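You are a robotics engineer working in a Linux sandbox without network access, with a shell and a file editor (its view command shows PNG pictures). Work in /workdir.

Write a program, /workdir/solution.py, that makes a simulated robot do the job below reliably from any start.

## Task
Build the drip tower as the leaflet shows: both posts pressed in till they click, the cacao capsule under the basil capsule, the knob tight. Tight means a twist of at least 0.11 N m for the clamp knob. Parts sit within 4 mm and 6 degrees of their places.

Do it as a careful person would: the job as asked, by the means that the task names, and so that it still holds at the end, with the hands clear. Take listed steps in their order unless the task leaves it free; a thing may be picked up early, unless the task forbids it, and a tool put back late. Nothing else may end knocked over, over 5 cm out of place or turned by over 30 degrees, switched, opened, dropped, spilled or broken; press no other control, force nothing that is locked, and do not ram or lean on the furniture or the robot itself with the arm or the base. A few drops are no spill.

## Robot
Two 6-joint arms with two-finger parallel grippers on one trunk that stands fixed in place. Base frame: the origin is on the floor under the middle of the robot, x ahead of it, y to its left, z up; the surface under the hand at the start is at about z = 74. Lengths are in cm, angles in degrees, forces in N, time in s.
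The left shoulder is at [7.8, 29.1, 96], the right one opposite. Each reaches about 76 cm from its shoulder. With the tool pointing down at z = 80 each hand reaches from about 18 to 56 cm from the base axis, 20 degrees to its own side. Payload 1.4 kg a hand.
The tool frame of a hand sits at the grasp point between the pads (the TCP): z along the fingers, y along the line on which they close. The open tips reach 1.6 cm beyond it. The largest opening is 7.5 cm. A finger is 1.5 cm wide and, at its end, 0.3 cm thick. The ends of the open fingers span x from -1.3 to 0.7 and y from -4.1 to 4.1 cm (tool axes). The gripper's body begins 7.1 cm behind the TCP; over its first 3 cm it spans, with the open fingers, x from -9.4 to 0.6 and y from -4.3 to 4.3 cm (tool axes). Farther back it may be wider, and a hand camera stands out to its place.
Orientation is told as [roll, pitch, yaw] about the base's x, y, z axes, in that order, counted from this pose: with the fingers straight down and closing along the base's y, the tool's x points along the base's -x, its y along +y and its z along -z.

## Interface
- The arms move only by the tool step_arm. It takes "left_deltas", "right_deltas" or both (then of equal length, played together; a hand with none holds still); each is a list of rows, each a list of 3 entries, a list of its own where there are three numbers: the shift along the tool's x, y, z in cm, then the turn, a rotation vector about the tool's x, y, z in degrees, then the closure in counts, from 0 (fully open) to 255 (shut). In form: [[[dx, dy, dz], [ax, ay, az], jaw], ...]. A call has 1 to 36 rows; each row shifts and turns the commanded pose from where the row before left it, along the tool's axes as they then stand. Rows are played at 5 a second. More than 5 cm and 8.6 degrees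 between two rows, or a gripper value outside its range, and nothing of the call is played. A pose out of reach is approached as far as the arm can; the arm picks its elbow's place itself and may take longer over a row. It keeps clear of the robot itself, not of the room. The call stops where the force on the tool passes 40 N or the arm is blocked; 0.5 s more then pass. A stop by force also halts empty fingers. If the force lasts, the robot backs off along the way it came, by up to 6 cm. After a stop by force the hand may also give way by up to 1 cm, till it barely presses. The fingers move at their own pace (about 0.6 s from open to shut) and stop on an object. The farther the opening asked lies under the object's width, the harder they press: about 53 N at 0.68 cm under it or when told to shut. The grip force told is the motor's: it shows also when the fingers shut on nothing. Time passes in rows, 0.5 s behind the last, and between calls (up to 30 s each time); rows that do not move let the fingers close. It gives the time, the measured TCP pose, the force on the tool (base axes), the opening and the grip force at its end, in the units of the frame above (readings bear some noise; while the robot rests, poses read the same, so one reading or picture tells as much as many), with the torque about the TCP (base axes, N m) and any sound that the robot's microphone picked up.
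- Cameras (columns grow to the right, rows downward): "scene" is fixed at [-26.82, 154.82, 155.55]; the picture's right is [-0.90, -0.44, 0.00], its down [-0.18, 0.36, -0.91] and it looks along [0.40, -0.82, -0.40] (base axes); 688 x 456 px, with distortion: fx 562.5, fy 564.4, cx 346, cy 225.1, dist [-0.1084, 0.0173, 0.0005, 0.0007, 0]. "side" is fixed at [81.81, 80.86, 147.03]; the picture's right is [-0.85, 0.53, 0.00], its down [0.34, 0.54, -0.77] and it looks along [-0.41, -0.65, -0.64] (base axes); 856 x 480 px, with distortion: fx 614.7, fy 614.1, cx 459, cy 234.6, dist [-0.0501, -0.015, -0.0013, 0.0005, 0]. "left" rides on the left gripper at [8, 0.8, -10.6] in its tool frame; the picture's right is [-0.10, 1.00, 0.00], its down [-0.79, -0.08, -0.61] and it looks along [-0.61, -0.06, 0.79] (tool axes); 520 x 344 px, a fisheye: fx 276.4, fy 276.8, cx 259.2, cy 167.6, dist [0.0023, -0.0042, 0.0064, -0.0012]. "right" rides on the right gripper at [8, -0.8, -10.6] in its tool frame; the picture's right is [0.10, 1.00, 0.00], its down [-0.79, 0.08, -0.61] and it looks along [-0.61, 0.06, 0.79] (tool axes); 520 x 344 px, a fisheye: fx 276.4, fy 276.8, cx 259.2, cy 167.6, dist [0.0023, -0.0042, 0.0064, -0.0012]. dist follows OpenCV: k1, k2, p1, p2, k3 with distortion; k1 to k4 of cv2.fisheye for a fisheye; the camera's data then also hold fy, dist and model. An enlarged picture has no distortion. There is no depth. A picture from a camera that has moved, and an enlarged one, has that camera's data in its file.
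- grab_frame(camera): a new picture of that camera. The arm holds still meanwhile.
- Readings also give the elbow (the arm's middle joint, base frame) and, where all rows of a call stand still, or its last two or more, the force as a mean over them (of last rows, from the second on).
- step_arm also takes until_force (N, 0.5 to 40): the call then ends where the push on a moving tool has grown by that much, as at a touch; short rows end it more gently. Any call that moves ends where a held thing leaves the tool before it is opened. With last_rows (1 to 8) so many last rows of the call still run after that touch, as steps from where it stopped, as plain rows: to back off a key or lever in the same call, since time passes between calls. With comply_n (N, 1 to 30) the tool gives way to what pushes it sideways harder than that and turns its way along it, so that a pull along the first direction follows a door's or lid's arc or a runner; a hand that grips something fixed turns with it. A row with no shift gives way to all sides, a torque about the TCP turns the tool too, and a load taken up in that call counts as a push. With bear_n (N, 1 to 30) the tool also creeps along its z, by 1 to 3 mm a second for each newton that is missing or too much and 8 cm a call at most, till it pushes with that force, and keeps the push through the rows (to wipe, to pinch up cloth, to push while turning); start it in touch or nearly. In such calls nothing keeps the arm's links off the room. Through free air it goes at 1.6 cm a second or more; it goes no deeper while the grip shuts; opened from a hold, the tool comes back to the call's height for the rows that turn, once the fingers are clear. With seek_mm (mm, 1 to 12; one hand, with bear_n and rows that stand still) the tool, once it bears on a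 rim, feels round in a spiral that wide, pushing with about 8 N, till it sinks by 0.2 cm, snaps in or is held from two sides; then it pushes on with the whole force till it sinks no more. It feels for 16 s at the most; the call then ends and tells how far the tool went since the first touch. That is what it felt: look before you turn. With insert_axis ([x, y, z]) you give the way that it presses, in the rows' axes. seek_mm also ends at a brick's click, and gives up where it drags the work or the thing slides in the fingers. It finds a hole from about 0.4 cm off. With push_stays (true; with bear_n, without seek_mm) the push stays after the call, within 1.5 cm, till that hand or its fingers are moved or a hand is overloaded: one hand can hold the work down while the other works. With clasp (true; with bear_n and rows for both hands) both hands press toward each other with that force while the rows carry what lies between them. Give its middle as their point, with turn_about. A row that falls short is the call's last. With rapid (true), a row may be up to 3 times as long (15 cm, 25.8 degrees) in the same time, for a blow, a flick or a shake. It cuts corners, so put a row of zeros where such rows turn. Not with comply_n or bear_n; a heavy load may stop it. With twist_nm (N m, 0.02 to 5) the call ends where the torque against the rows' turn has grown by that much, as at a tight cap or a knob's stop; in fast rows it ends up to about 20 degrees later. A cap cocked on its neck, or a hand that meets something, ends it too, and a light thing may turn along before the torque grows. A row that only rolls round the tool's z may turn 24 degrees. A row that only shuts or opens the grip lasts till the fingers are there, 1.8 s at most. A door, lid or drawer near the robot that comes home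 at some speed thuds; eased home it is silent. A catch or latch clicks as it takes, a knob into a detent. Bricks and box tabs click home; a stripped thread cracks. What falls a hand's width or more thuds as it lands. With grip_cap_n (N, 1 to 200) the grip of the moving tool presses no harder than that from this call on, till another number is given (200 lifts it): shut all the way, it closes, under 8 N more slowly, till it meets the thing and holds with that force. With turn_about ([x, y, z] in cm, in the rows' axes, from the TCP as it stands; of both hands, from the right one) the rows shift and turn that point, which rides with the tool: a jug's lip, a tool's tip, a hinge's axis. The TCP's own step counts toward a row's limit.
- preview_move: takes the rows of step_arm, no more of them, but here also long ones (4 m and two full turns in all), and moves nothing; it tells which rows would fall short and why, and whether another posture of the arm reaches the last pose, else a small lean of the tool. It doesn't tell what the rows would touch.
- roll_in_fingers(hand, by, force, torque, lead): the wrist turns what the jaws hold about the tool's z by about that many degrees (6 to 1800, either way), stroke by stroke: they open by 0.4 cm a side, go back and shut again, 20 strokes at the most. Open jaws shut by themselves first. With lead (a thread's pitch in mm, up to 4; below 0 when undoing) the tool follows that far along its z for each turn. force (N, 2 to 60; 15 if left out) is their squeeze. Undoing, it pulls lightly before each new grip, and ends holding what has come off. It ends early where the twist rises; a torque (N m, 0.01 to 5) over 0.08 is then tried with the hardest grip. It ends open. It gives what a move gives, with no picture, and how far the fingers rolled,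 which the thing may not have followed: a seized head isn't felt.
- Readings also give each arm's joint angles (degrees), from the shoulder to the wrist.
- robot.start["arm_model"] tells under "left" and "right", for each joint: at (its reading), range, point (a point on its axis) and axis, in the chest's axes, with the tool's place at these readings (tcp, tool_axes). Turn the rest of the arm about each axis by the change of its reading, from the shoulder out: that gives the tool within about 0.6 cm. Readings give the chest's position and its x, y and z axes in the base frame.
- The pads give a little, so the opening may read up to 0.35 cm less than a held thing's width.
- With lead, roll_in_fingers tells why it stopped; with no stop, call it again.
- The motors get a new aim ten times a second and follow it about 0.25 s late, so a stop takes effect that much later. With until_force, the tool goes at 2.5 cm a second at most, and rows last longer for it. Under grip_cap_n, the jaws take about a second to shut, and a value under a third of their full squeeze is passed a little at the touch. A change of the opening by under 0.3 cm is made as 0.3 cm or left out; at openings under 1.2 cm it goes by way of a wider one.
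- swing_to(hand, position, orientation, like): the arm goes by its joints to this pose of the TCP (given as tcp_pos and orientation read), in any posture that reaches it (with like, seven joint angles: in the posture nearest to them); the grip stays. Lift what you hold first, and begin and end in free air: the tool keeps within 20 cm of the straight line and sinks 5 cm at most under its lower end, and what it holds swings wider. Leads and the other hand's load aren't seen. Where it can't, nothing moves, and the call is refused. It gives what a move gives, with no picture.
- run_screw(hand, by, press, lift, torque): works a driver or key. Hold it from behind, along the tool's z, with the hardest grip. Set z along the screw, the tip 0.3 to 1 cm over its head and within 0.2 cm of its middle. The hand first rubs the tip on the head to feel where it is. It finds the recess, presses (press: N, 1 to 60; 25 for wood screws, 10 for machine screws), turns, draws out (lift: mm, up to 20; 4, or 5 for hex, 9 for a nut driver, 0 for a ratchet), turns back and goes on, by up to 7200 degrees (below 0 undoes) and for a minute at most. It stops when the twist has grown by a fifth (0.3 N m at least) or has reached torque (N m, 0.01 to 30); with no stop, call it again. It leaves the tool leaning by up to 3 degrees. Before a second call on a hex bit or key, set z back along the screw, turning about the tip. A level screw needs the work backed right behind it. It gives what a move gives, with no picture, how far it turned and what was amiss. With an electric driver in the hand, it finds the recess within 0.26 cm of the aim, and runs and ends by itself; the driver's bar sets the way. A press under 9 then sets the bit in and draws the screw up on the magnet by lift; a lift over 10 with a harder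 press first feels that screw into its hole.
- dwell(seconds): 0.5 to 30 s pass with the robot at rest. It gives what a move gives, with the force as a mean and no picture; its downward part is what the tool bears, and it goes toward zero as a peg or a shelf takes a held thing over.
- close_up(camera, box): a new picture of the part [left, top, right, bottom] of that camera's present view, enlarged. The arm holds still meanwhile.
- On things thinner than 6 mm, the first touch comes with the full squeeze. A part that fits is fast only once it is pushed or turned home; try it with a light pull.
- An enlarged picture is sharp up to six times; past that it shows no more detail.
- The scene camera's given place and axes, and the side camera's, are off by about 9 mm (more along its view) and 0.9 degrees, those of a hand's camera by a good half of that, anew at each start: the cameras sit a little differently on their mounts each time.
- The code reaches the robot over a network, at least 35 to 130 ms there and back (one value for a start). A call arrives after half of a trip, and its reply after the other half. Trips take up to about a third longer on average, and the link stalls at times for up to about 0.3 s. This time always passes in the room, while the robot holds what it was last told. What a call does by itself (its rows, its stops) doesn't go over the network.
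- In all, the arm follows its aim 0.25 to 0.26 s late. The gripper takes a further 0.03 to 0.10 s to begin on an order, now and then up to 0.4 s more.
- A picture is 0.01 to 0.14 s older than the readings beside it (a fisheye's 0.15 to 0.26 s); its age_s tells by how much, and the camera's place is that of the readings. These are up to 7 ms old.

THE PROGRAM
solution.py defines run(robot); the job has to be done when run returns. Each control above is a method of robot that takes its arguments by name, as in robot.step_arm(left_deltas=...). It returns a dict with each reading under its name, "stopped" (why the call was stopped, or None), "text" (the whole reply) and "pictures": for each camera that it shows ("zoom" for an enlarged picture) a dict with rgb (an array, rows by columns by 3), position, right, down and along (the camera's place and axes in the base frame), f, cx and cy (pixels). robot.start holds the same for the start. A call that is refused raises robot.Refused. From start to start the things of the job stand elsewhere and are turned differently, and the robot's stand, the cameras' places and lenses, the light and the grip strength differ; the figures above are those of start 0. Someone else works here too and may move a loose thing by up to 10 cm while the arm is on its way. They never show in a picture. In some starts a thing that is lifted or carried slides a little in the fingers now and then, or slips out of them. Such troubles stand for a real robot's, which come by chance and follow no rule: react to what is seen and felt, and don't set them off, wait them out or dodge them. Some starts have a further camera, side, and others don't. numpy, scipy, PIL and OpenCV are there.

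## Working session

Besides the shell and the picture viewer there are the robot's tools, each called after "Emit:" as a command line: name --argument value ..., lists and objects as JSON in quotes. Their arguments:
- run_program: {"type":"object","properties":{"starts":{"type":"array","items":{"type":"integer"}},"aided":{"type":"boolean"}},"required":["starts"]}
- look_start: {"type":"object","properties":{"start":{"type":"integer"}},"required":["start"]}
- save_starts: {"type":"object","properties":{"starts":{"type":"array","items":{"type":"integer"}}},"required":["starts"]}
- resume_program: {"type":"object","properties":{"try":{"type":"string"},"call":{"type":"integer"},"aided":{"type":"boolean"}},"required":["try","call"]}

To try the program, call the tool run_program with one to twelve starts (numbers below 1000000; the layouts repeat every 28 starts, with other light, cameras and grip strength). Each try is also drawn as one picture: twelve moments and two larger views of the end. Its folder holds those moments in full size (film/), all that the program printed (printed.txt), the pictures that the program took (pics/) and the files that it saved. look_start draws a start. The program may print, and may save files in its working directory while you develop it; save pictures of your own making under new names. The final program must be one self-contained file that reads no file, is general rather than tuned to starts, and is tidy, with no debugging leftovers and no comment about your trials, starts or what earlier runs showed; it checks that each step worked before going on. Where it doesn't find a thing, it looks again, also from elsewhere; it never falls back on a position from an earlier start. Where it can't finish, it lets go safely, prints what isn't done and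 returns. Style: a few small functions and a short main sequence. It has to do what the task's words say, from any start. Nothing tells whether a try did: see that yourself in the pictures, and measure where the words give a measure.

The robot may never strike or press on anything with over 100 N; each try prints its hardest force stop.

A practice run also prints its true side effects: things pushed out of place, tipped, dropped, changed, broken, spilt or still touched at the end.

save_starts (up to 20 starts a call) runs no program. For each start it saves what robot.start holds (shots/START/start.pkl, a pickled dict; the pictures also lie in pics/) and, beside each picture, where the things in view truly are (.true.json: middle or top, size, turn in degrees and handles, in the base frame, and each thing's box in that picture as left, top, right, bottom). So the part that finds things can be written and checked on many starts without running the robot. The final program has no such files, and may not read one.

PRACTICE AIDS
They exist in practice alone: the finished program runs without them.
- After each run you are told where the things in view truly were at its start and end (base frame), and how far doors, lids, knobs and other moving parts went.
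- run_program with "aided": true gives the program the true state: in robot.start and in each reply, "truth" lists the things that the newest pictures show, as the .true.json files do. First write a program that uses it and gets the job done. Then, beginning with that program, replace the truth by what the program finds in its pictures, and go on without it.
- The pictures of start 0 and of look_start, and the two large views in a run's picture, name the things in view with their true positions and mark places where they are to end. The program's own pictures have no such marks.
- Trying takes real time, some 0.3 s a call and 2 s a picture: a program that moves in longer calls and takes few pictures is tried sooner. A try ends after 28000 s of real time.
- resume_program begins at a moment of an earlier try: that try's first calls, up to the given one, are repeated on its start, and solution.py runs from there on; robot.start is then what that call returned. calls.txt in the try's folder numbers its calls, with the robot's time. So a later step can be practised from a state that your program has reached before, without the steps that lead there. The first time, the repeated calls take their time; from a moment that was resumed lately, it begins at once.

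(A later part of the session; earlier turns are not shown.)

```bash
cd /workdir; ls; ls src dev; wc -l src/*.py
```

```text
dev
pics
runs
shots
solution.py
src
start0
tmp
dev:
__pycache__
armmodel.py
ba.pkl
ba.py
bench.py
bot2.py
cal4.py
cfg.json
dry.py
ed.py
fing.py
geo.py
harness.py
kin.py
kin0.py
layouts.py
lg
lib.py
mont.py
mv.py
off.py
parts0.py
ph.py
ph2.py
ph3.py
rec.py
s1.py
s2.py
s3.py
s4.py
sba.py
t1.py
t10.py
t11.py
t12.py
t13.py
t14.py
t15.py
t16.py
t17.py
t18.py
t19.py
t2.py
t3.py
t4.py
t5.py
t6.py
t7.py
t8.py
t9.py
view.py
x_knob.py
x_photo.py

src:
a_math.py
b_shapes.py
c_parts.py
d_world.py
e_vision.py
f_scene.py
g_arm.py
h_find.py
i_look.py
j_grasp.py
k_handle.py
l_base.py
m_build.py
z_main.py
  150 src/a_math.py
  169 src/b_shapes.py
   75 src/c_parts.py
  163 src/d_world.py
  189 src/e_vision.py
  151 src/f_scene.py
  212 src/g_arm.py
  274 src/h_find.py
  101 src/i_look.py
  111 src/j_grasp.py
  130 src/k_handle.py
  117 src/l_base.py
  185 src/m_build.py
   83 src/z_main.py
 2110 total
```

```bash
cd /workdir/src; cat a_math.py b_shapes.py c_parts.py
```

```text
"""Builds the drip tower with both arms, guided by the two hand cameras.

One Kalman filter holds the pose of every part and the errors of both arms; it is fed by fitting the parts'
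edges to pictures. Lengths are in cm, angles in degrees, forces in N. Poses are 4x4 matrices.
"""
import itertools
import re
from collections import namedtuple
from contextlib import contextmanager, suppress
from functools import cached_property, lru_cache

import cv2
import numpy as np
from scipy.sparse.csgraph import dijkstra
from scipy.spatial import ConvexHull
from scipy.spatial.transform import Rotation

inv, norm = np.linalg.inv, np.linalg.norm
X, Y, Z = range(3)
TABLE = 74.0
DEG = np.pi / 180


class Trouble(Exception):
    """A step did not work."""


# ---------------------------------------------------------------- poses

def shift(x=0.0, y=0.0, z=0.0):
    T = np.zeros(np.broadcast(x, y, z).shape + (4, 4)) + np.eye(4)
    T[..., X, 3], T[..., Y, 3], T[..., Z, 3] = x, y, z
    return T


def turn(axis, degrees):
    a, i, j = np.radians(degrees), (axis + 1) % 3, (axis + 2) % 3
    T = np.zeros(np.shape(a) + (4, 4)) + np.eye(4)
    T[..., i, i] = T[..., j, j] = np.cos(a)
    T[..., j, i], T[..., i, j] = np.sin(a), -np.sin(a)
    return T


def pose(R, p):
    T = shift(*p)
    T[:3, :3] = R
    return T


def twist(d):
    """The pose made of the shift d[:3] and the rotation vector d[3:] (radians)."""
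    return pose(Rotation.from_rotvec(d[3:]).as_matrix(), d[:3])


def between(A, B):
    """The twist that takes pose A to pose B, in A's axes."""
    D = inv(A) @ B
    return np.concatenate([D[..., :3, 3], Rotation.from_matrix(D[..., :3, :3]).as_rotvec()], -1)


def apply(T, points):
    return points @ np.swapaxes(T[..., :3, :3], -1, -2) + (T[:3, 3] if T.ndim == 2 else T[..., None, :3, 3])


def adjoint(T):
    """Maps a twist in T's axes to one in the base frame."""
    R = T[:3, :3]
    return np.block([[R, np.cross(T[:3, 3], R.T).T], [np.zeros((3, 3)), R]])


def heading(T):
    return np.degrees(np.arctan2(T[..., Y, X], T[..., X, X]))


def lean(T):
    return np.degrees(np.arccos(np.clip(T[..., Z, Z], -1, 1)))


def wrap(degrees, period=360):
    return (degrees + period / 2) % period - period / 2


def spread(sideways, up, tilt, yaw):
    """Standard deviations of a pose, from cm and degrees."""
    return np.array([sideways, sideways, up, tilt * DEG, tilt * DEG, yaw * DEG])


def pointing(azimuth, tilt):
    """A tool that points down, leaning forward by tilt toward azimuth."""
    return turn(Z, azimuth) @ turn(Y, 180 - np.asarray(tilt, float))


# ---------------------------------------------------------------- kinematics of one arm (side: left 1, right -1)

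LOWER = np.array([-148, -88, 18, -88, 2, -118.])
UPPER = np.array([173, 118, 175, 88, 178, 118.])
JOINT_AXES = (Z, Y, Y, Y, X, Z)
UPPER_ARM, FOREARM, WRIST_LINK, ELBOW_BEND = 26.4, 25.225, 7.4, 13.77
WRIST_TO_TOOL = shift(4.4, 0, 16.63)


def shoulder(side):
    return shift(6, 30 * side, 96)


def senses(side):
    return np.array([-side, 1, 1, 1, -side, -side])


def links(side, q):
    """The frames behind the six joints and the tool's frame, seen from the shoulder."""
    angles = (q - [0, 0, ELBOW_BEND, -ELBOW_BEND, 90, 0]) * senses(side)
    steps = shift(), shift(2), shift(z=UPPER_ARM), shift(z=FOREARM), shift(z=WRIST_LINK), shift()
    frames = [np.eye(4)]
    for j, (step, axis) in enumerate(zip(steps, JOINT_AXES)):
        frames.append(frames[-1] @ step @ turn(axis, angles[..., j]))
    return np.stack(frames[1:] + [frames[-1] @ WRIST_TO_TOOL], -3)


def joint_lines(side, frames):
    """A point on each joint's axis, and the axis."""
    axes = np.stack([frames[..., j, :3, axis] for j, axis in enumerate(JOINT_AXES)], -2)
    return frames[..., :6, :3, 3], axes * senses(side)[:, None]


def solve_joints(side, T):
    """The joint angles for the tool pose T seen from the shoulder; nan where it is out of reach."""
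    x, y, z = np.moveaxis((T @ inv(WRIST_TO_TOOL))[..., :3, 3], -1, 0)
    swing = np.arctan2(y, x)
    M = turn(Z, -np.degrees(swing)) @ T
    pitch = np.arctan2(M[..., X, Z], M[..., Z, Z]) % (2 * np.pi)
    r, z = np.hypot(x, y) - 2 - WRIST_LINK * np.sin(pitch), z - WRIST_LINK * np.cos(pitch)
    k = (r * r + z * z - UPPER_ARM ** 2 - FOREARM ** 2) / (2 * UPPER_ARM * FOREARM)
    elbow = np.arccos(np.where(np.abs(k) <= 1, k, np.nan))
    lift = np.arctan2(r, z) - np.arctan2(FOREARM * np.sin(elbow), UPPER_ARM + FOREARM * np.cos(elbow))
    angles = np.stack([swing, lift, elbow, pitch - lift - elbow, -np.arcsin(np.clip(M[..., Y, Z], -1, 1)),
                       np.arctan2(M[..., Y, X], M[..., Y, Y])], -1)
    return np.degrees(angles) * senses(side) + [0, 0, ELBOW_BEND, -ELBOW_BEND, 90, 0]


def joint_room(q):
    """How far the joints are from their limits; negative where q can't be reached."""
    return np.nan_to_num(np.minimum(q - LOWER, UPPER - q).min(-1), nan=-99)


def gravity_levers(side, q):
    """The lever of the hand's weight about each joint, in units of 30 cm."""
    frames = links(side, q)
    points, axes = joint_lines(side, frames)
    return -np.cross(axes, (frames[..., 5, :, :] @ shift(z=7))[..., None, :3, 3] - points)[..., Z] / 30


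# ---------------------------------------------------------------- shapes

def corners(width, depth, z, x=0.0):
    return np.array([[x + i * width / 2, j * depth / 2, z] for i, j in ((1, 1), (-1, 1), (-1, -1), (1, -1))])


def ring(radius, z, x=0.0, count=20):
    a = np.arange(count) * 2 * np.pi / count
    return np.c_[x + radius * np.cos(a), radius * np.sin(a), np.full(count, z)]


class Solid:
    """The convex hull of some cross-sections, perhaps with an upright bore at x."""

    def __init__(self, sections, bore=0.0, x=0.0):
        self.sections, self.vertices, self.bore, self.x = np.array(sections), np.vstack(sections), bore, x
        planes = ConvexHull(self.vertices).equations
        self.planes = planes[np.unique(planes.round(3), axis=0, return_index=True)[1]]
        self.middle = (self.vertices.min(0) + self.vertices.max(0)) / 2
        self.radius = norm(self.vertices - self.middle, axis=1).max()

    def distance(self, points):
        outside = (points @ self.planes[:, :3].T + self.planes[:, 3]).max(1)
        return np.maximum(outside, self.bore - np.hypot(points[:, X] - self.x, points[:, Y])) if self.bore else outside

    def hides(self, points, eye, grow):
        """Which lines of sight from the points to the eye pass through the solid, grown by a margin."""
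        rays, hidden = eye - points, np.zeros(len(points), bool)
        nearest = np.clip(((self.middle - points) * rays).sum(1) / (rays * rays).sum(1), 0, 1)
        close = norm(points + nearest[:, None] * rays - self.middle, axis=1) < self.radius + abs(grow)
        if close.any():
            points, rays = points[close], rays[close]
            slope = rays @ self.planes[:, :3].T + 1e-12
            t = (grow - self.planes[:, 3] - points @ self.planes[:, :3].T) / slope
            ends = np.where(slope < 0, t, 0).max(1).clip(0), np.where(slope > 0, t, 1).min(1).clip(None, 1)
            off_axis = np.max([norm((points + t[:, None] * rays)[:, :2] - [self.x, 0], axis=1) for t in ends], 0)
            hidden[close] = (ends[0] < ends[1]) & (off_axis > (self.bore - grow if self.bore else -1))
        return hidden


class Shape:
    """A thing's sharp edges (points with directions), round walls and solids, in its own frame.

    symmetry tells in how many turns about its z it looks the same; 24 stands for a round thing.
    faint scales the contrast that is asked of its edges.
    """

    def __init__(self, symmetry=24, faint=1.0):
        self.points, self.directions, self.faces = np.zeros((0, 3)), np.zeros((0, 3)), np.zeros((0, 2, 3))
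        self.walls, self.solids, self.symmetry, self.faint = [], [], symmetry, faint

    def edge(self, points, directions, faces=0):
        """An edge that is given the normals of its two faces shows only where it is part of the silhouette."""
        self.points = np.vstack([self.points, points])
        self.directions = np.vstack([self.directions, np.broadcast_to(directions, points.shape)])
        self.faces = np.vstack([self.faces, np.broadcast_to(faces, (len(points), 2, 3))])
        return self

    def line(self, a, b, count=8):
        a, b = np.array(a, float), np.array(b, float)
        return self.edge(a + np.outer(np.linspace(.12, .88, count), b - a), (b - a) / norm(b - a))

    def circle(self, radius, z, x=0.0, slopes=()):
        count = 4 * int(3 + 2.3 * radius)
        faces = np.stack([ring(np.sin(a), -np.cos(a), 0, count) for a in slopes], 1) if len(slopes) else 0
        return self.edge(ring(radius, z, x, count), np.cross([0, 0, 1], ring(1, 0, 0, count)), faces)

    def rectangle(self, width, depth, z, x=0.0, count=8):
        c = corners(width, depth, z, x)
        for i in range(4):
            self.line(c[i], c[i - 1], count)
        return self

    def solid(self, *sections, **options):
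        self.solids.append(Solid(sections, **options))
        return self

    def block(self, width, depth, low, high, x=0.0, count=8, ends=(1, 1), uprights=None, bore=0.0, at=0.0):
        foot, top = corners(width, depth, low, x), corners(width, depth, high, x)
        for a, b in zip(foot, top):
            self.line(a, b, uprights or max(3, count // 2))
        for z in np.compress(ends, (low, high)):
            self.rectangle(width, depth, z, x, count)
        return self.solid(foot, top, bore=bore, x=at)

    def lathe(self, *profile, sharp=(), joined=(), x=0.0, bore=0.0, pitch=.4):
        """A round convex body; profile lists its rims (radius, z) upward. Sharp ones show as lines, joined ones never."""
        slopes = np.r_[0, np.arctan2(*np.diff(profile, axis=0).T[::-1]), np.pi]
        for i, (radius, z) in enumerate(profile):
            if i not in joined:
                self.circle(radius, z, x, () if i in sharp else slopes[i:i + 2])
        self.walls += [(x, a, b, round((b[1] - a[1]) / pitch)) for a, b in zip(profile, profile[1:]) if b[1] - a[1] > pitch]
        return self.solid(*[ring(radius, z, x) for radius, z in profile], x=x, bore=bore)

    def outline(self, eye):
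        """The edges and the walls' silhouettes as seen from the eye."""
        shows = np.einsum('nij,nj->ni', self.faces, eye - self.points).prod(1) <= 0
        view = Shape().edge(self.points[shows], self.directions[shows])
        for x, (r0, z0), (r1, z1), count in self.walls:
            k = (r0 + (r1 - r0) * (eye[Z] - z0) / (z1 - z0)) / np.hypot(eye[X] - x, eye[Y])
            for side in (1, -1) if abs(k) < 1 else ():
                a = np.arctan2(eye[Y], eye[X] - x) + side * np.arccos(k)
                view.line(*[(x + r * np.cos(a), r * np.sin(a), z) for r, z in ((r0, z0), (r1, z1))], count)
        return view.points, view.directions

    @cached_property
    def skin(self):
        """Points spread over the solids, for clearance checks."""
        layers = []
        for solid in self.solids:
            sections = solid.sections[:, ::1 + solid.sections.shape[1] // 20]
            for foot, top in zip(sections, sections[1:]):
                layers += list(np.linspace(foot, top, 2 + int(norm(top[0] - foot[0]) / 2)))
        return np.unique(np.vstack(layers), axis=0)

    @cached_property
    def bounds(self):
        """The middle of a ball that holds the shape, and its radius."""
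        middle = (self.skin.min(0) + self.skin.max(0)) / 2
        return middle, norm(self.skin - middle, axis=1).max()


# ---------------------------------------------------------------- the gripper, in the tool's frame

FINGER_OUTLINE = np.array([[-5, .21, -3.67], [-.73, -.01, 1.29], [.67, -.01, 1.47], [.72, .27, 1.46],
                           [.66, .78, -1.17], [.66, 2.38, -4.97]])
FINGER_SECTIONS = (1.5, -.65, .28), (-1.2, -2.9, .8), (-3.7, -5.4, 1.9), (-5, -9.4, 2.4), (-6.4, -9.4, 2.1)
PAD = shift(.05, 0, 1.1)


def camera_mount(side):
    """The hand camera's pose in the tool's frame, as drawn."""
    axes = [[-.0975 * side, -.787, -.6093], [.9952, -.077 * side, -.06 * side], [0, -.6122, .7907]]
    return pose(Rotation.from_matrix(axes).as_matrix(), (7.95, .775 * side, -10.585))


def finger_sections(width, side):
    """Cross-sections of one finger from tip to root (height, back edge and thickness in FINGER_SECTIONS)."""
    return np.array([[[x, side * (width / 2 + y), z] for x in (.7, back) for y in (0, thick)]
                     for z, back, thick in FINGER_SECTIONS])


@lru_cache(256)
def gripper_shape(width):
    shape = Shape()
    for side in (1, -1):
        outline = (FINGER_OUTLINE + [0, width / 2, 0]) * [1, side, 1]
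        for a, b, count in zip(outline, outline[1:], (12, 4, 2, 7, 10)):
            shape.line(a, b, count)
        sections = finger_sections(width, side)
        shape.solid(*sections[:2]).solid(*sections[1::2]).solid(*sections[3:])
    shape.solid(corners(10.2, 9.4, -5.9, -4.4), corners(10.2, 9.4, -9, -4.4))
    return shape.solid(ring(3.2, -9, -4.4), ring(4.5, -26, -4.4))


def gripper_balls(width):
    """Balls (middle and radius) that stand for the hand in clearance checks."""
    points = []
    for side in (1, -1):
        sections = finger_sections(width, side)
        points += [np.linspace(a, b, n, endpoint=False) for a, b, n in zip(sections, sections[1:], (4, 2, 1, 1))]
        points += [(sections[1:, :2] + sections[1:, 2:]) / 2]
    points = np.vstack([p.reshape(-1, 3) for p in points])
    body = [(x, y, -7.6, 2.1) for x in (-.9, -4.4, -7.9) for y in (-3, 0, 3)]
    wrist = [(-4.4, 0, -11.5, 3.6), (-4.4, 0, -16.6, 4.4), (-9, 0, -16.6, 4)]
    camera = [(.5, 0, -12.3, 1.4), (3, 0, -12.3, 1.4), (5.5, 0, -12.3, 1.6), (8.3, 0, -11.8, 2.5)]
    return np.vstack([np.c_[points, np.zeros(len(points))], body, wrist, camera])


# ---------------------------------------------------------------- the parts; z counts from a part's foot

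BASE, FLASK, FUNNEL, GLASS, FILTER = 'tower base', 'small flask', 'drip funnel', 'infusion glass', 'stem filter'
CACAO, BASIL, SPREADER, KNOB = 'cacao capsule', 'basil capsule', 'drip spreader', 'clamp knob'
LONG_POST, SHORT_POST, SMALL_ARM, LARGE_ARM = 'long post', 'short post', 'small ring arm', 'large ring arm'
RESERVOIR, LID, NEEDLE = 'rum reservoir', 'reservoir lid', 'valve needle'
FUNNEL_RACK, POST_RACK = 'funnel rack', 'post rack'

RECESS_X, SOCKET_X, ARM_REACH = 3.5, -5, 8.5


def ring_arm(outer, inner):
    """The origin lies under the middle of the collar, and x points to the ring."""
    shape = Shape(1).block(3.2, 3.2, 0, 1.59, count=5, bore=1.1).rectangle(1.96, 1.96, 1.55, count=4)
    shape.lathe((outer, 0), (outer, .98), sharp=(0, 1), x=ARM_REACH, bore=inner)
    shape.circle(inner, 0, ARM_REACH).circle(inner + .03, .93, ARM_REACH)
    for y, z in itertools.product((-.9, .9), (0, .98)):
        shape.line((1.6, y, z), (ARM_REACH - outer, y, z))
    return shape.solid(corners(3.6, 1.8, 0, 3.3), corners(3.6, 1.8, .98, 3.3))


def beaker(radius, height, level):
    """A glass with a nozzle underneath, and a flange from that level up."""
    shape = Shape(faint=.5).lathe((.2, 0), (.5, .65), (.5, .9), joined=[2])
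    shape.lathe((radius - .28, .9), (radius, 1.18), (radius, height), sharp=[2], bore=radius - .3)
    shape.lathe((radius + .39, level), (radius + .39, level + .48), bore=radius)
    return shape.circle(radius + .02, level).circle(radius + .02, level + .48)


def cover(radius, plug, hole):
    shape = Shape(faint=.7).lathe((plug - .17, 0), (plug, .25), (plug, .6), joined=[2])
    return shape.lathe((radius, .6), (radius, 1.5), (radius - .1, 1.6), sharp=[1]).circle(hole, 1.6)


def post(peg, foot, shoulder_at, top):
    shape = Shape(4).block(2.8, 2.8, foot, shoulder_at, count=5, uprights=12)
    return shape.block(1.9, 1.9, shoulder_at, top, count=4).block(peg, peg, 0, foot, count=3, ends=(1, 0))


def capsule():
    return Shape(faint=.7).lathe((2.04, 0), (2.18, .14), (2.18, 2.17), sharp=[2]).circle(.39, 2.17)


SHAPES = {
    BASE: Shape(1).block(20, 11.6, 0, 3, count=20, uprights=4, ends=(0, 1), bore=3.1, at=RECESS_X)
                  .rectangle(20, 11.6, 2.4, count=20).circle(3, 2.87, RECESS_X).circle(3.13, 3, RECESS_X)
                  .rectangle(1.44, 1.44, 2.98, SOCKET_X, 4),
    FLASK: Shape(faint=.4).lathe((2.72, 0), (2.89, .19), (2.89, 3.62), (1.6, 5.4), joined=[3])
                          .lathe((1.6, 5.4), (1.6, 6.5), sharp=[1], joined=[0]).circle(1.33, 6.5),
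    FUNNEL: Shape(faint=.7).lathe((1.05, 0), (1.2, .28), (1.2, .9), joined=[2]).lathe((1.79, .9), (1.79, 1.2), joined=[1])
                           .lathe((1.79, 1.2), (2.5, 2.1), (2.5, 3.1), sharp=[2], joined=[0]),
    GLASS: beaker(2.6, 6.9, 3.4),
    RESERVOIR: beaker(2.9, 7.4, 3.2),
    FILTER: Shape().lathe((2.04, 0), (2.2, .16), (2.2, .36), (2.06, .5))
                   .lathe((.295, .5), (.295, 6.95), (.13, 7.25), joined=(0, 1)),
    CACAO: capsule(),
    BASIL: capsule(),
    SPREADER: cover(2.64, 2.25, .55),
    LID: cover(2.9, 2.55, .35),
    KNOB: Shape().lathe((1.39, 0), (1.39, 1.3), joined=[1])
                 .lathe((1.45, 1.3), (1.56, 1.4), (1.56, 2.45), (1.43, 2.59), sharp=[3], joined=(0, 1)),
    NEEDLE: Shape().lathe((.06, 0), (.24, .6), (.24, 6.4), joined=(1, 2))
                   .lathe((.78, 6.4), (.875, 6.5), (.875, 7.9), (.78, 8)),
    LONG_POST: post(1.39, 2.06, 13.57, 15.19).rectangle(1.22, 1.22, 15.17, count=4),
    SHORT_POST: post(1.11, 1.99, 10.35, 11.77).lathe((.35, 11.77), (.35, 13.07), joined=[0]),
    SMALL_ARM: ring_arm(3.48, 2.73),
    LARGE_ARM: ring_arm(3.79, 3.03),
    FUNNEL_RACK: Shape(1).block(26.04, 8.4, 0, 4.45, -10.02, 16, ends=(0, 1), uprights=5)
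                        .circle(2.73, 4.45, -9.02).circle(3.02, 4.45, -18.81),
    POST_RACK: Shape(1).block(19, 5.58, 0, 4.47, count=16, ends=(0, 1), uprights=5),
}
RACKED = {FUNNEL_RACK: {FUNNEL: shift(z=3.6)},
          POST_RACK: {LONG_POST: shift(-6.5, 0, 2.45), SHORT_POST: shift(z=2.45), NEEDLE: shift(6.55, 0, .5)}}
```

```bash
cd /workdir/src; cat d_world.py e_vision.py
```

```text
# ---------------------------------------------------------------- the estimate of arms and things

class Belief:
    """A Kalman filter over six-vectors: small errors of poses, and joint offsets."""

    def __init__(self):
        self.guesses, self.cov = [], np.zeros((0, 0))

    def add(self, guess, sigma):
        guess.at = slice(len(self.cov), len(self.cov) + 6)
        self.guesses.append(guess)
        self.cov = np.pad(self.cov, (0, 6))
        self.loosen(guess, sigma)
        return guess

    def loosen(self, guess, sigma):
        self.cov[guess.at, guess.at] += np.diag(np.square(sigma))

    def shake(self, things, T, sigma):
        """The things may have moved together, by sigma in level axes at the origin of T."""
        J = np.zeros((len(self.cov), 6))
        for thing in things:
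            J[thing.at] = adjoint(inv(thing.pose) @ shift(*T[:3, 3])) * sigma
        self.cov += J @ J.T

    def renew(self, guess, J):
        """From now on the error of guess is J times the errors held so far."""
        rows = J @ self.cov
        self.cov[guess.at], self.cov[:, guess.at] = rows, rows.T
        self.cov[guess.at, guess.at] = rows @ J.T

    def slopes(self, *terms):
        """The 6 x n matrix that holds each (guess, 6 x 6 block) of terms in that guess's columns."""
        J = np.zeros((6, len(self.cov)))
        for guess, block in terms:
            J[:, guess.at] += block
        return J

    @contextmanager
    def trial(self):
        """Whatever is taken to be so within the block is forgotten after it."""
        cov, states = self.cov.copy(), [dict(vars(guess)) for guess in self.guesses]
        try:
            yield
        finally:
            self.cov = cov
            for guess, state in zip(self.guesses, states):
                vars(guess).update(state)

    def update(self, residual, noise):
        """residual() gives the measured less the expected twist, and its slopes. Surprises count for less."""
        total = np.zeros(len(self.cov))
        error, J = residual()
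        noise = noise * max(1, error @ np.linalg.solve(J @ self.cov @ J.T + noise, error) / 15) ** 2
        for _ in range(4):
            error, J = residual()
            gain = self.cov @ J.T @ inv(J @ self.cov @ J.T + noise)
            step = gain @ (error + J @ total) - total
            total += step
            for guess in self.guesses:
                guess.nudge(step[guess.at])
            if norm(J @ step) < .02:
                break
        self.cov -= gain @ (J @ self.cov)
        self.cov = (self.cov + self.cov.T) / 2


class Offsets:
    def __init__(self, value):
        self.value = np.array(value, float)

    def nudge(self, step):
        self.value = self.value + step


class Frame:
    def __init__(self, T):
        self.T = T

    def nudge(self, step):
        self.T = self.T @ twist(step)


class ArmModel:
    """Where an arm's tool and camera truly are, given its joint readings q."""
    WOBBLE = spread(.04, .04, .06, .1)

    def __init__(self, belief, side):
        self.belief, self.side, self.q, self.width = belief, side, np.zeros(6), 7.5
        self.root = belief.add(Frame(shoulder(side)), spread(1.2, 1.0, .9, .9))
        self.zero = belief.add(Offsets(np.zeros(6)), [1.2, 1.2, 1.2, 3, 3, 3])
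        self.sag = belief.add(Offsets([0, .37, 0, .5, 1.25, 0]), [0, .15, .15, .25, .3, 0])
        self.wobble = belief.add(Frame(np.eye(4)), self.WOBBLE)
        self.mount = belief.add(Frame(camera_mount(side)), spread(.4, .6, .45, .45))

    def set_joints(self, q):
        """The part of the error that follows no rule fades as the posture changes."""
        keep = np.exp(-np.abs(q - self.q).max() / 12)
        self.q, self.wobble.T = q, twist(keep * between(np.eye(4), self.wobble.T))
        self.belief.renew(self.wobble, self.belief.slopes((self.wobble, keep * np.eye(6))))
        self.belief.loosen(self.wobble, self.WOBBLE * np.sqrt(1 - keep ** 2))

    def frames(self, q):
        true = q + self.zero.value + self.sag.value * gravity_levers(self.side, q)
        return self.root.T @ links(self.side, true)

    def tool_at(self, q):
        return self.frames(q)[..., 6, :, :] @ self.wobble.T

    def joints_for(self, T):
        q = solve_joints(self.side, inv(self.root.T) @ T @ inv(self.wobble.T)) - self.zero.value
        return q - self.sag.value * gravity_levers(self.side, q)

    @property
    def pose(self):
        return self.tool_at(self.q)

    @property
    def camera(self):
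        return self.pose @ self.mount.T

    def slopes(self):
        points, axes = joint_lines(self.side, self.frames(self.q))
        joints = np.c_[np.cross(points, axes), axes].T * DEG
        return self.belief.slopes((self.root, adjoint(self.root.T)), (self.zero, joints),
                                  (self.sag, joints * gravity_levers(self.side, self.q)),
                                  (self.wobble, adjoint(self.pose)))

    def camera_slopes(self):
        return self.slopes() + self.belief.slopes((self.mount, adjoint(self.camera)))


class Thing(Frame):
    """A part or a rack. Its pose T counts from the hand that holds it, else from the robot's base."""

    def __init__(self, belief, name, shape):
        super().__init__(np.eye(4))
        self.belief, self.name, self.shape, self.holder, self.known = belief, name, shape, None, False
        self.origin = None  # where it was taken from
        belief.add(self, np.zeros(6))

    @property
    def pose(self):
        return self.holder.pose @ self.T if self.holder else self.T

    @property
    def middle(self):
        return apply(self.pose, self.shape.bounds[0])

    def slopes(self):
        return self.belief.slopes((self, adjoint(self.pose))) + (self.holder.slopes() if self.holder else 0)

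    def put(self, T, sigma, like=None, holder=None):
        """Take the thing to be at T, as far off as the thing or arm named by like, and by sigma more."""
        J = (like.slopes() if like else self.belief.slopes()) - (holder.slopes() if holder else 0)
        self.belief.renew(self, adjoint(inv(T)) @ J)
        self.T, self.holder, self.known = inv(holder.pose) @ T if holder else T, holder, True
        self.shake(sigma)

    def shake(self, sigma):
        self.belief.shake([self], shift(*self.middle), sigma)


# ---------------------------------------------------------------- fitting edges to pictures

class Picture:
    def __init__(self, rgb, focal, centre, fisheye=None):
        self.rgb, self.focal, self.centre, self.fisheye = rgb, np.array(focal), np.array(centre), fisheye
        self.size = np.array(rgb.shape[1::-1])

    def pixels(self, points):
        """Where points in the camera's frame show."""
        flat, depth = points[..., :2], points[..., 2:]
        if self.fisheye is None:
            return flat / np.maximum(depth, 1e-3) * self.focal + self.centre
        radius = norm(flat, axis=-1, keepdims=True) + 1e-9
        angle = np.arctan2(radius, depth)
        return flat / radius * angle * np.polyval([*self.fisheye[3::-1], 1], angle ** 2) * self.focal + self.centre

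    def shows(self, pixels, border=3):
        return ((pixels > border) & (pixels < self.size - 1 - border)).all(-1)

    def mask(self, solids, T):
        """An image that is 0 on and near the border and the solids at pose T, and 1 elsewhere."""
        mask = np.ones(self.size[::-1], np.uint8)
        for solid in solids:
            points = apply(T, solid.vertices)
            if points[:, Z].min() > 0:
                cv2.fillConvexPoly(mask, cv2.convexHull(self.pixels(points).clip(-3000, 3000).astype(np.int32)), 0)
        return cv2.erode(mask, np.ones((9, 9), np.uint8), borderValue=0)

    @cached_property
    def half(self):
        return Picture(cv2.pyrDown(self.rgb), self.focal / 2, self.centre / 2, self.fisheye)

    @cached_property
    def smooth(self):
        return cv2.GaussianBlur(self.rgb.astype(np.float32), (0, 0), .7)

    @cached_property
    def field(self):
        return edge_field(cv2.GaussianBlur(self.smooth, (0, 0), .8))

    def sample(self, pixels):
        pixels = pixels.astype(np.float32)
        return cv2.remap(self.smooth, pixels[..., X], pixels[..., Y], cv2.INTER_LINEAR, borderMode=cv2.BORDER_REPLICATE)

    def crossings(self, pixels, normals, reach, faint):
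        """How far along each normal the clearest edges within reach lie, and how clear they are (0 to 1)."""
        steps = np.arange(-reach - 2, reach + 3)
        across, along = pixels[:, None] + steps[:, None] * normals[:, None], normals[:, None, ::-1] * [1, -1]
        before, middle, after = (self.sample(across + k * along) for k in (-2, 0, 2))
        profile = (before + middle + after) / 3
        slope = norm(profile[:, 2:] - profile[:, :-2], axis=2) / 2
        left, here, right = slope[:, :-2], slope[:, 1:-1], slope[:, 2:]
        contrast = here / (faint * (1.6 + .03 * profile[:, 2:-2].mean(2)) + .25 * norm(after - before, axis=2)[:, 2:-2])
        peak = (here > left) & (here >= right) & (contrast > .5) & self.shows(across[:, 2:-2])
        places = steps[2:-2] + peak * .5 * (left - right) / np.minimum(left - 2 * here + right, -1e-6)
        clear = peak * contrast ** 2 / (1 + contrast ** 2)
        best = np.argsort(-clear, axis=1)[:, :2 + reach // 3]
        return np.take_along_axis(places, best, 1), np.take_along_axis(clear, best, 1)

    def best_shift(self, pixels, normals, reach):
        """The shift of a whole outline, up to reach pixels, at which it meets the most edges."""
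        field, size, score = np.pad(self.field, ((reach, reach), (reach, reach), (0, 0))), 2 * reach + 1, 0
        for (x, y), direction in zip(np.round(pixels).astype(int), doubled(normals)):
            score = score + field[y:y + size, x:x + size] @ direction
        steps = np.arange(-reach, reach + 1)
        score = score * (1 - .15 * (steps ** 2 + steps[:, None] ** 2) / reach ** 2)
        return steps[list(np.unravel_index(score.argmax(), score.shape))][::-1]


def edge_field(image, floor=1.5):
    """Per pixel, the edge's normal with its angle doubled, and a length near 1 where the edge is clear."""
    gx, gy = cv2.Sobel(image, -1, 1, 0, scale=1 / 8), cv2.Sobel(image, -1, 0, 1, scale=1 / 8)
    xx, xy, yy = (np.einsum('ijk,ijk->ij', a, b) for a, b in ((gx, gx), (gx, gy), (gy, gy)))
    return np.dstack([xx - yy, 2 * xy]) / (xx + yy + (floor + .03 * image[..., 1]) ** 2)[..., None]


def doubled(normals):
    return np.c_[normals[:, X] ** 2 - normals[:, Y] ** 2, 2 * normals[:, X] * normals[:, Y]].astype(np.float32)


def project(picture, T, points, directions):
    """Pixels and normals of a shape's edge points at pose T, and how they move along the normal as T twists."""
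    moved = picture.pixels(apply(T, points + 1e-3 * np.r_[np.zeros((1, 3)), np.eye(3)][:, None]))
    slopes = np.moveaxis(moved[1:] - moved[0], 0, 1) * 1e3
    tangents = np.einsum('ni,nij->nj', directions, slopes)
    normals = tangents[:, ::-1] * [-1, 1] / (norm(tangents, axis=1, keepdims=True) + 1e-9)
    push = np.einsum('nij,nj->ni', slopes, normals)
    return moved[0], normals, np.c_[push, np.cross(points, push)]


def hidden(points, eye, screens):
    """Which points the screens, each a shape with its pose and a margin, hide from the eye."""
    out = np.zeros(len(points), bool)
    for shape, T, grow in screens:
        back = inv(T)
        local, local_eye = apply(back, points), apply(back, eye)
        for solid in shape.solids:
            out |= solid.hides(local, local_eye, grow)
    return out


def visible_edges(picture, shape, T, screens):
    """The edge points of a shape that show in the picture. All poses count from the camera."""
    eye = inv(T)[:3, 3]
    points, directions = shape.outline(eye)
    sight = (points - eye) / norm(points - eye, axis=1, keepdims=True)
    keep = picture.shows(picture.pixels(apply(T, points))) & (np.abs((sight * directions).sum(1)) < .97)
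    points, directions = points[keep], directions[keep]
    keep = ~hidden(apply(T, points), np.zeros(3), screens)
    return points[keep], directions[keep]


class Fit:
    """The pose T, from the camera, at which a shape's edges best meet those of a picture.

    It starts from a guess with covariance prior. score (0 to 1) tells how well they meet, and count on how many
    points; info is what the picture alone tells about the pose.
    """
    STARTS = np.random.default_rng(0).normal(size=(64, 6)) * np.linspace(0, 1.6, 64)[:, None]

    def __init__(self, picture, shape, guess, prior, screens, self_hiding=True):
        self.T, self.score, self.count, self.info = guess, 0.0, 0, np.zeros((6, 6))
        self.guess, self.stiffness, self.faint = guess, inv(prior + 1e-10 * np.eye(6)), shape.faint
        for stage in range(2):
            own = [(shape, self.T, -.03)] * self_hiding
            self.edges = visible_edges(picture, shape, self.T, screens + own)
            self.count = len(self.edges[0])
            if self.count < 10:
                self.score = 0.0
                return
            if stage:
                self.refine(picture, 3, 64)
                self.refine(picture, 0, 1)
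            else:
                self.search(picture, prior)

    def search(self, picture, prior):
        """Finds the shape roughly, in a picture as coarse as the doubt calls for."""
        pixels, _, J = project(picture, self.T, *self.edges)
        doubt = np.sqrt(np.percentile(((J @ prior) * J).sum(1), 90))
        while doubt > 5 and np.ptp(pixels, axis=0).max() > 70:
            picture, pixels, doubt = picture.half, pixels / 2, doubt / 2
        if doubt > 2:
            pixels, normals, J = project(picture, self.T, *self.edges)
            inside = picture.shows(pixels, 0)
            offsets = normals @ picture.best_shift(pixels[inside], normals[inside], int(min(3 * doubt + 2, 60)))
            self.T = self.T @ twist(np.linalg.solve(J.T @ J + self.stiffness, J.T @ offsets))
            self.refine(picture, 3, 32)

    def refine(self, picture, scatter, starts):
        """Lets the edges settle from several starts, scattered by up to so many pixels, and keeps the best end."""
        pixels, normals, J = project(picture, self.T, *self.edges)
        places, clear = picture.crossings(pixels, normals, 4 + 3 * scatter, self.faint)
        gone = between(self.guess, self.T)
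        moves = self.STARTS[:starts] @ np.linalg.cholesky(inv(self.stiffness + J.T @ J / len(J) / (scatter ** 2 + .01))).T
        for sigma in (2, 2, 1.5, 1.2, 1, 1, 1)[3 * (starts == 1):]:
            shifts = moves @ J.T
            gaps = places - shifts[..., None]
            weights = clear * np.exp(-.5 * (gaps / sigma) ** 2)
            total = weights.sum(2)
            sure, offsets = total / (total + .15), (weights * gaps).sum(2) / (total + 1e-9)
            info = .5 * (J.T * sure[:, None]) @ J
            pull = .55 * (sure * offsets) @ J - (gone + moves) @ self.stiffness
            moves = moves + np.linalg.solve(info + self.stiffness, pull[..., None])[..., 0]
        scores = (sure * np.exp(-.25 * offsets ** 2)).mean(1) / .85
        best = np.argmax(scores - .004 * (((gone + moves) @ self.stiffness) * (gone + moves)).sum(1))
        self.T, self.score, self.info = self.T @ twist(moves[best]), scores[best], info[best]

    def noise(self):
        """The covariance of the measured pose, allowing for small errors in the shape's measures."""
        points = self.edges[0]
        middle = points.mean(0)
        size, sight = norm(points - middle, axis=1).mean(), middle - inv(self.T)[:3, 3]
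        floor = np.diag(np.r_[[.012] * 3, [.012 / size] * 3] ** 2)
        floor[:3, :3] += np.outer(sight, sight) * (.015 / size) ** 2
        lever = adjoint(shift(*middle))
        return inv(self.info + np.diag([1e-3] * 3 + [1e-1] * 3)) + lever @ floor @ lever.T

    def remainder(self):
        """The twist by which the guess has held the fit back."""
        pull = self.stiffness @ between(self.guess, self.T)
        return np.linalg.solve(self.info + np.diag([1e-3] * 3 + [1e-1] * 3), pull)


def as_picture(data):
    fisheye = data['dist'] if data.get('model') == 'fisheye' else None
    return Picture(np.asarray(data['rgb']), (data['f'], data.get('fy', data['f'])), (data['cx'], data['cy']), fisheye)
```

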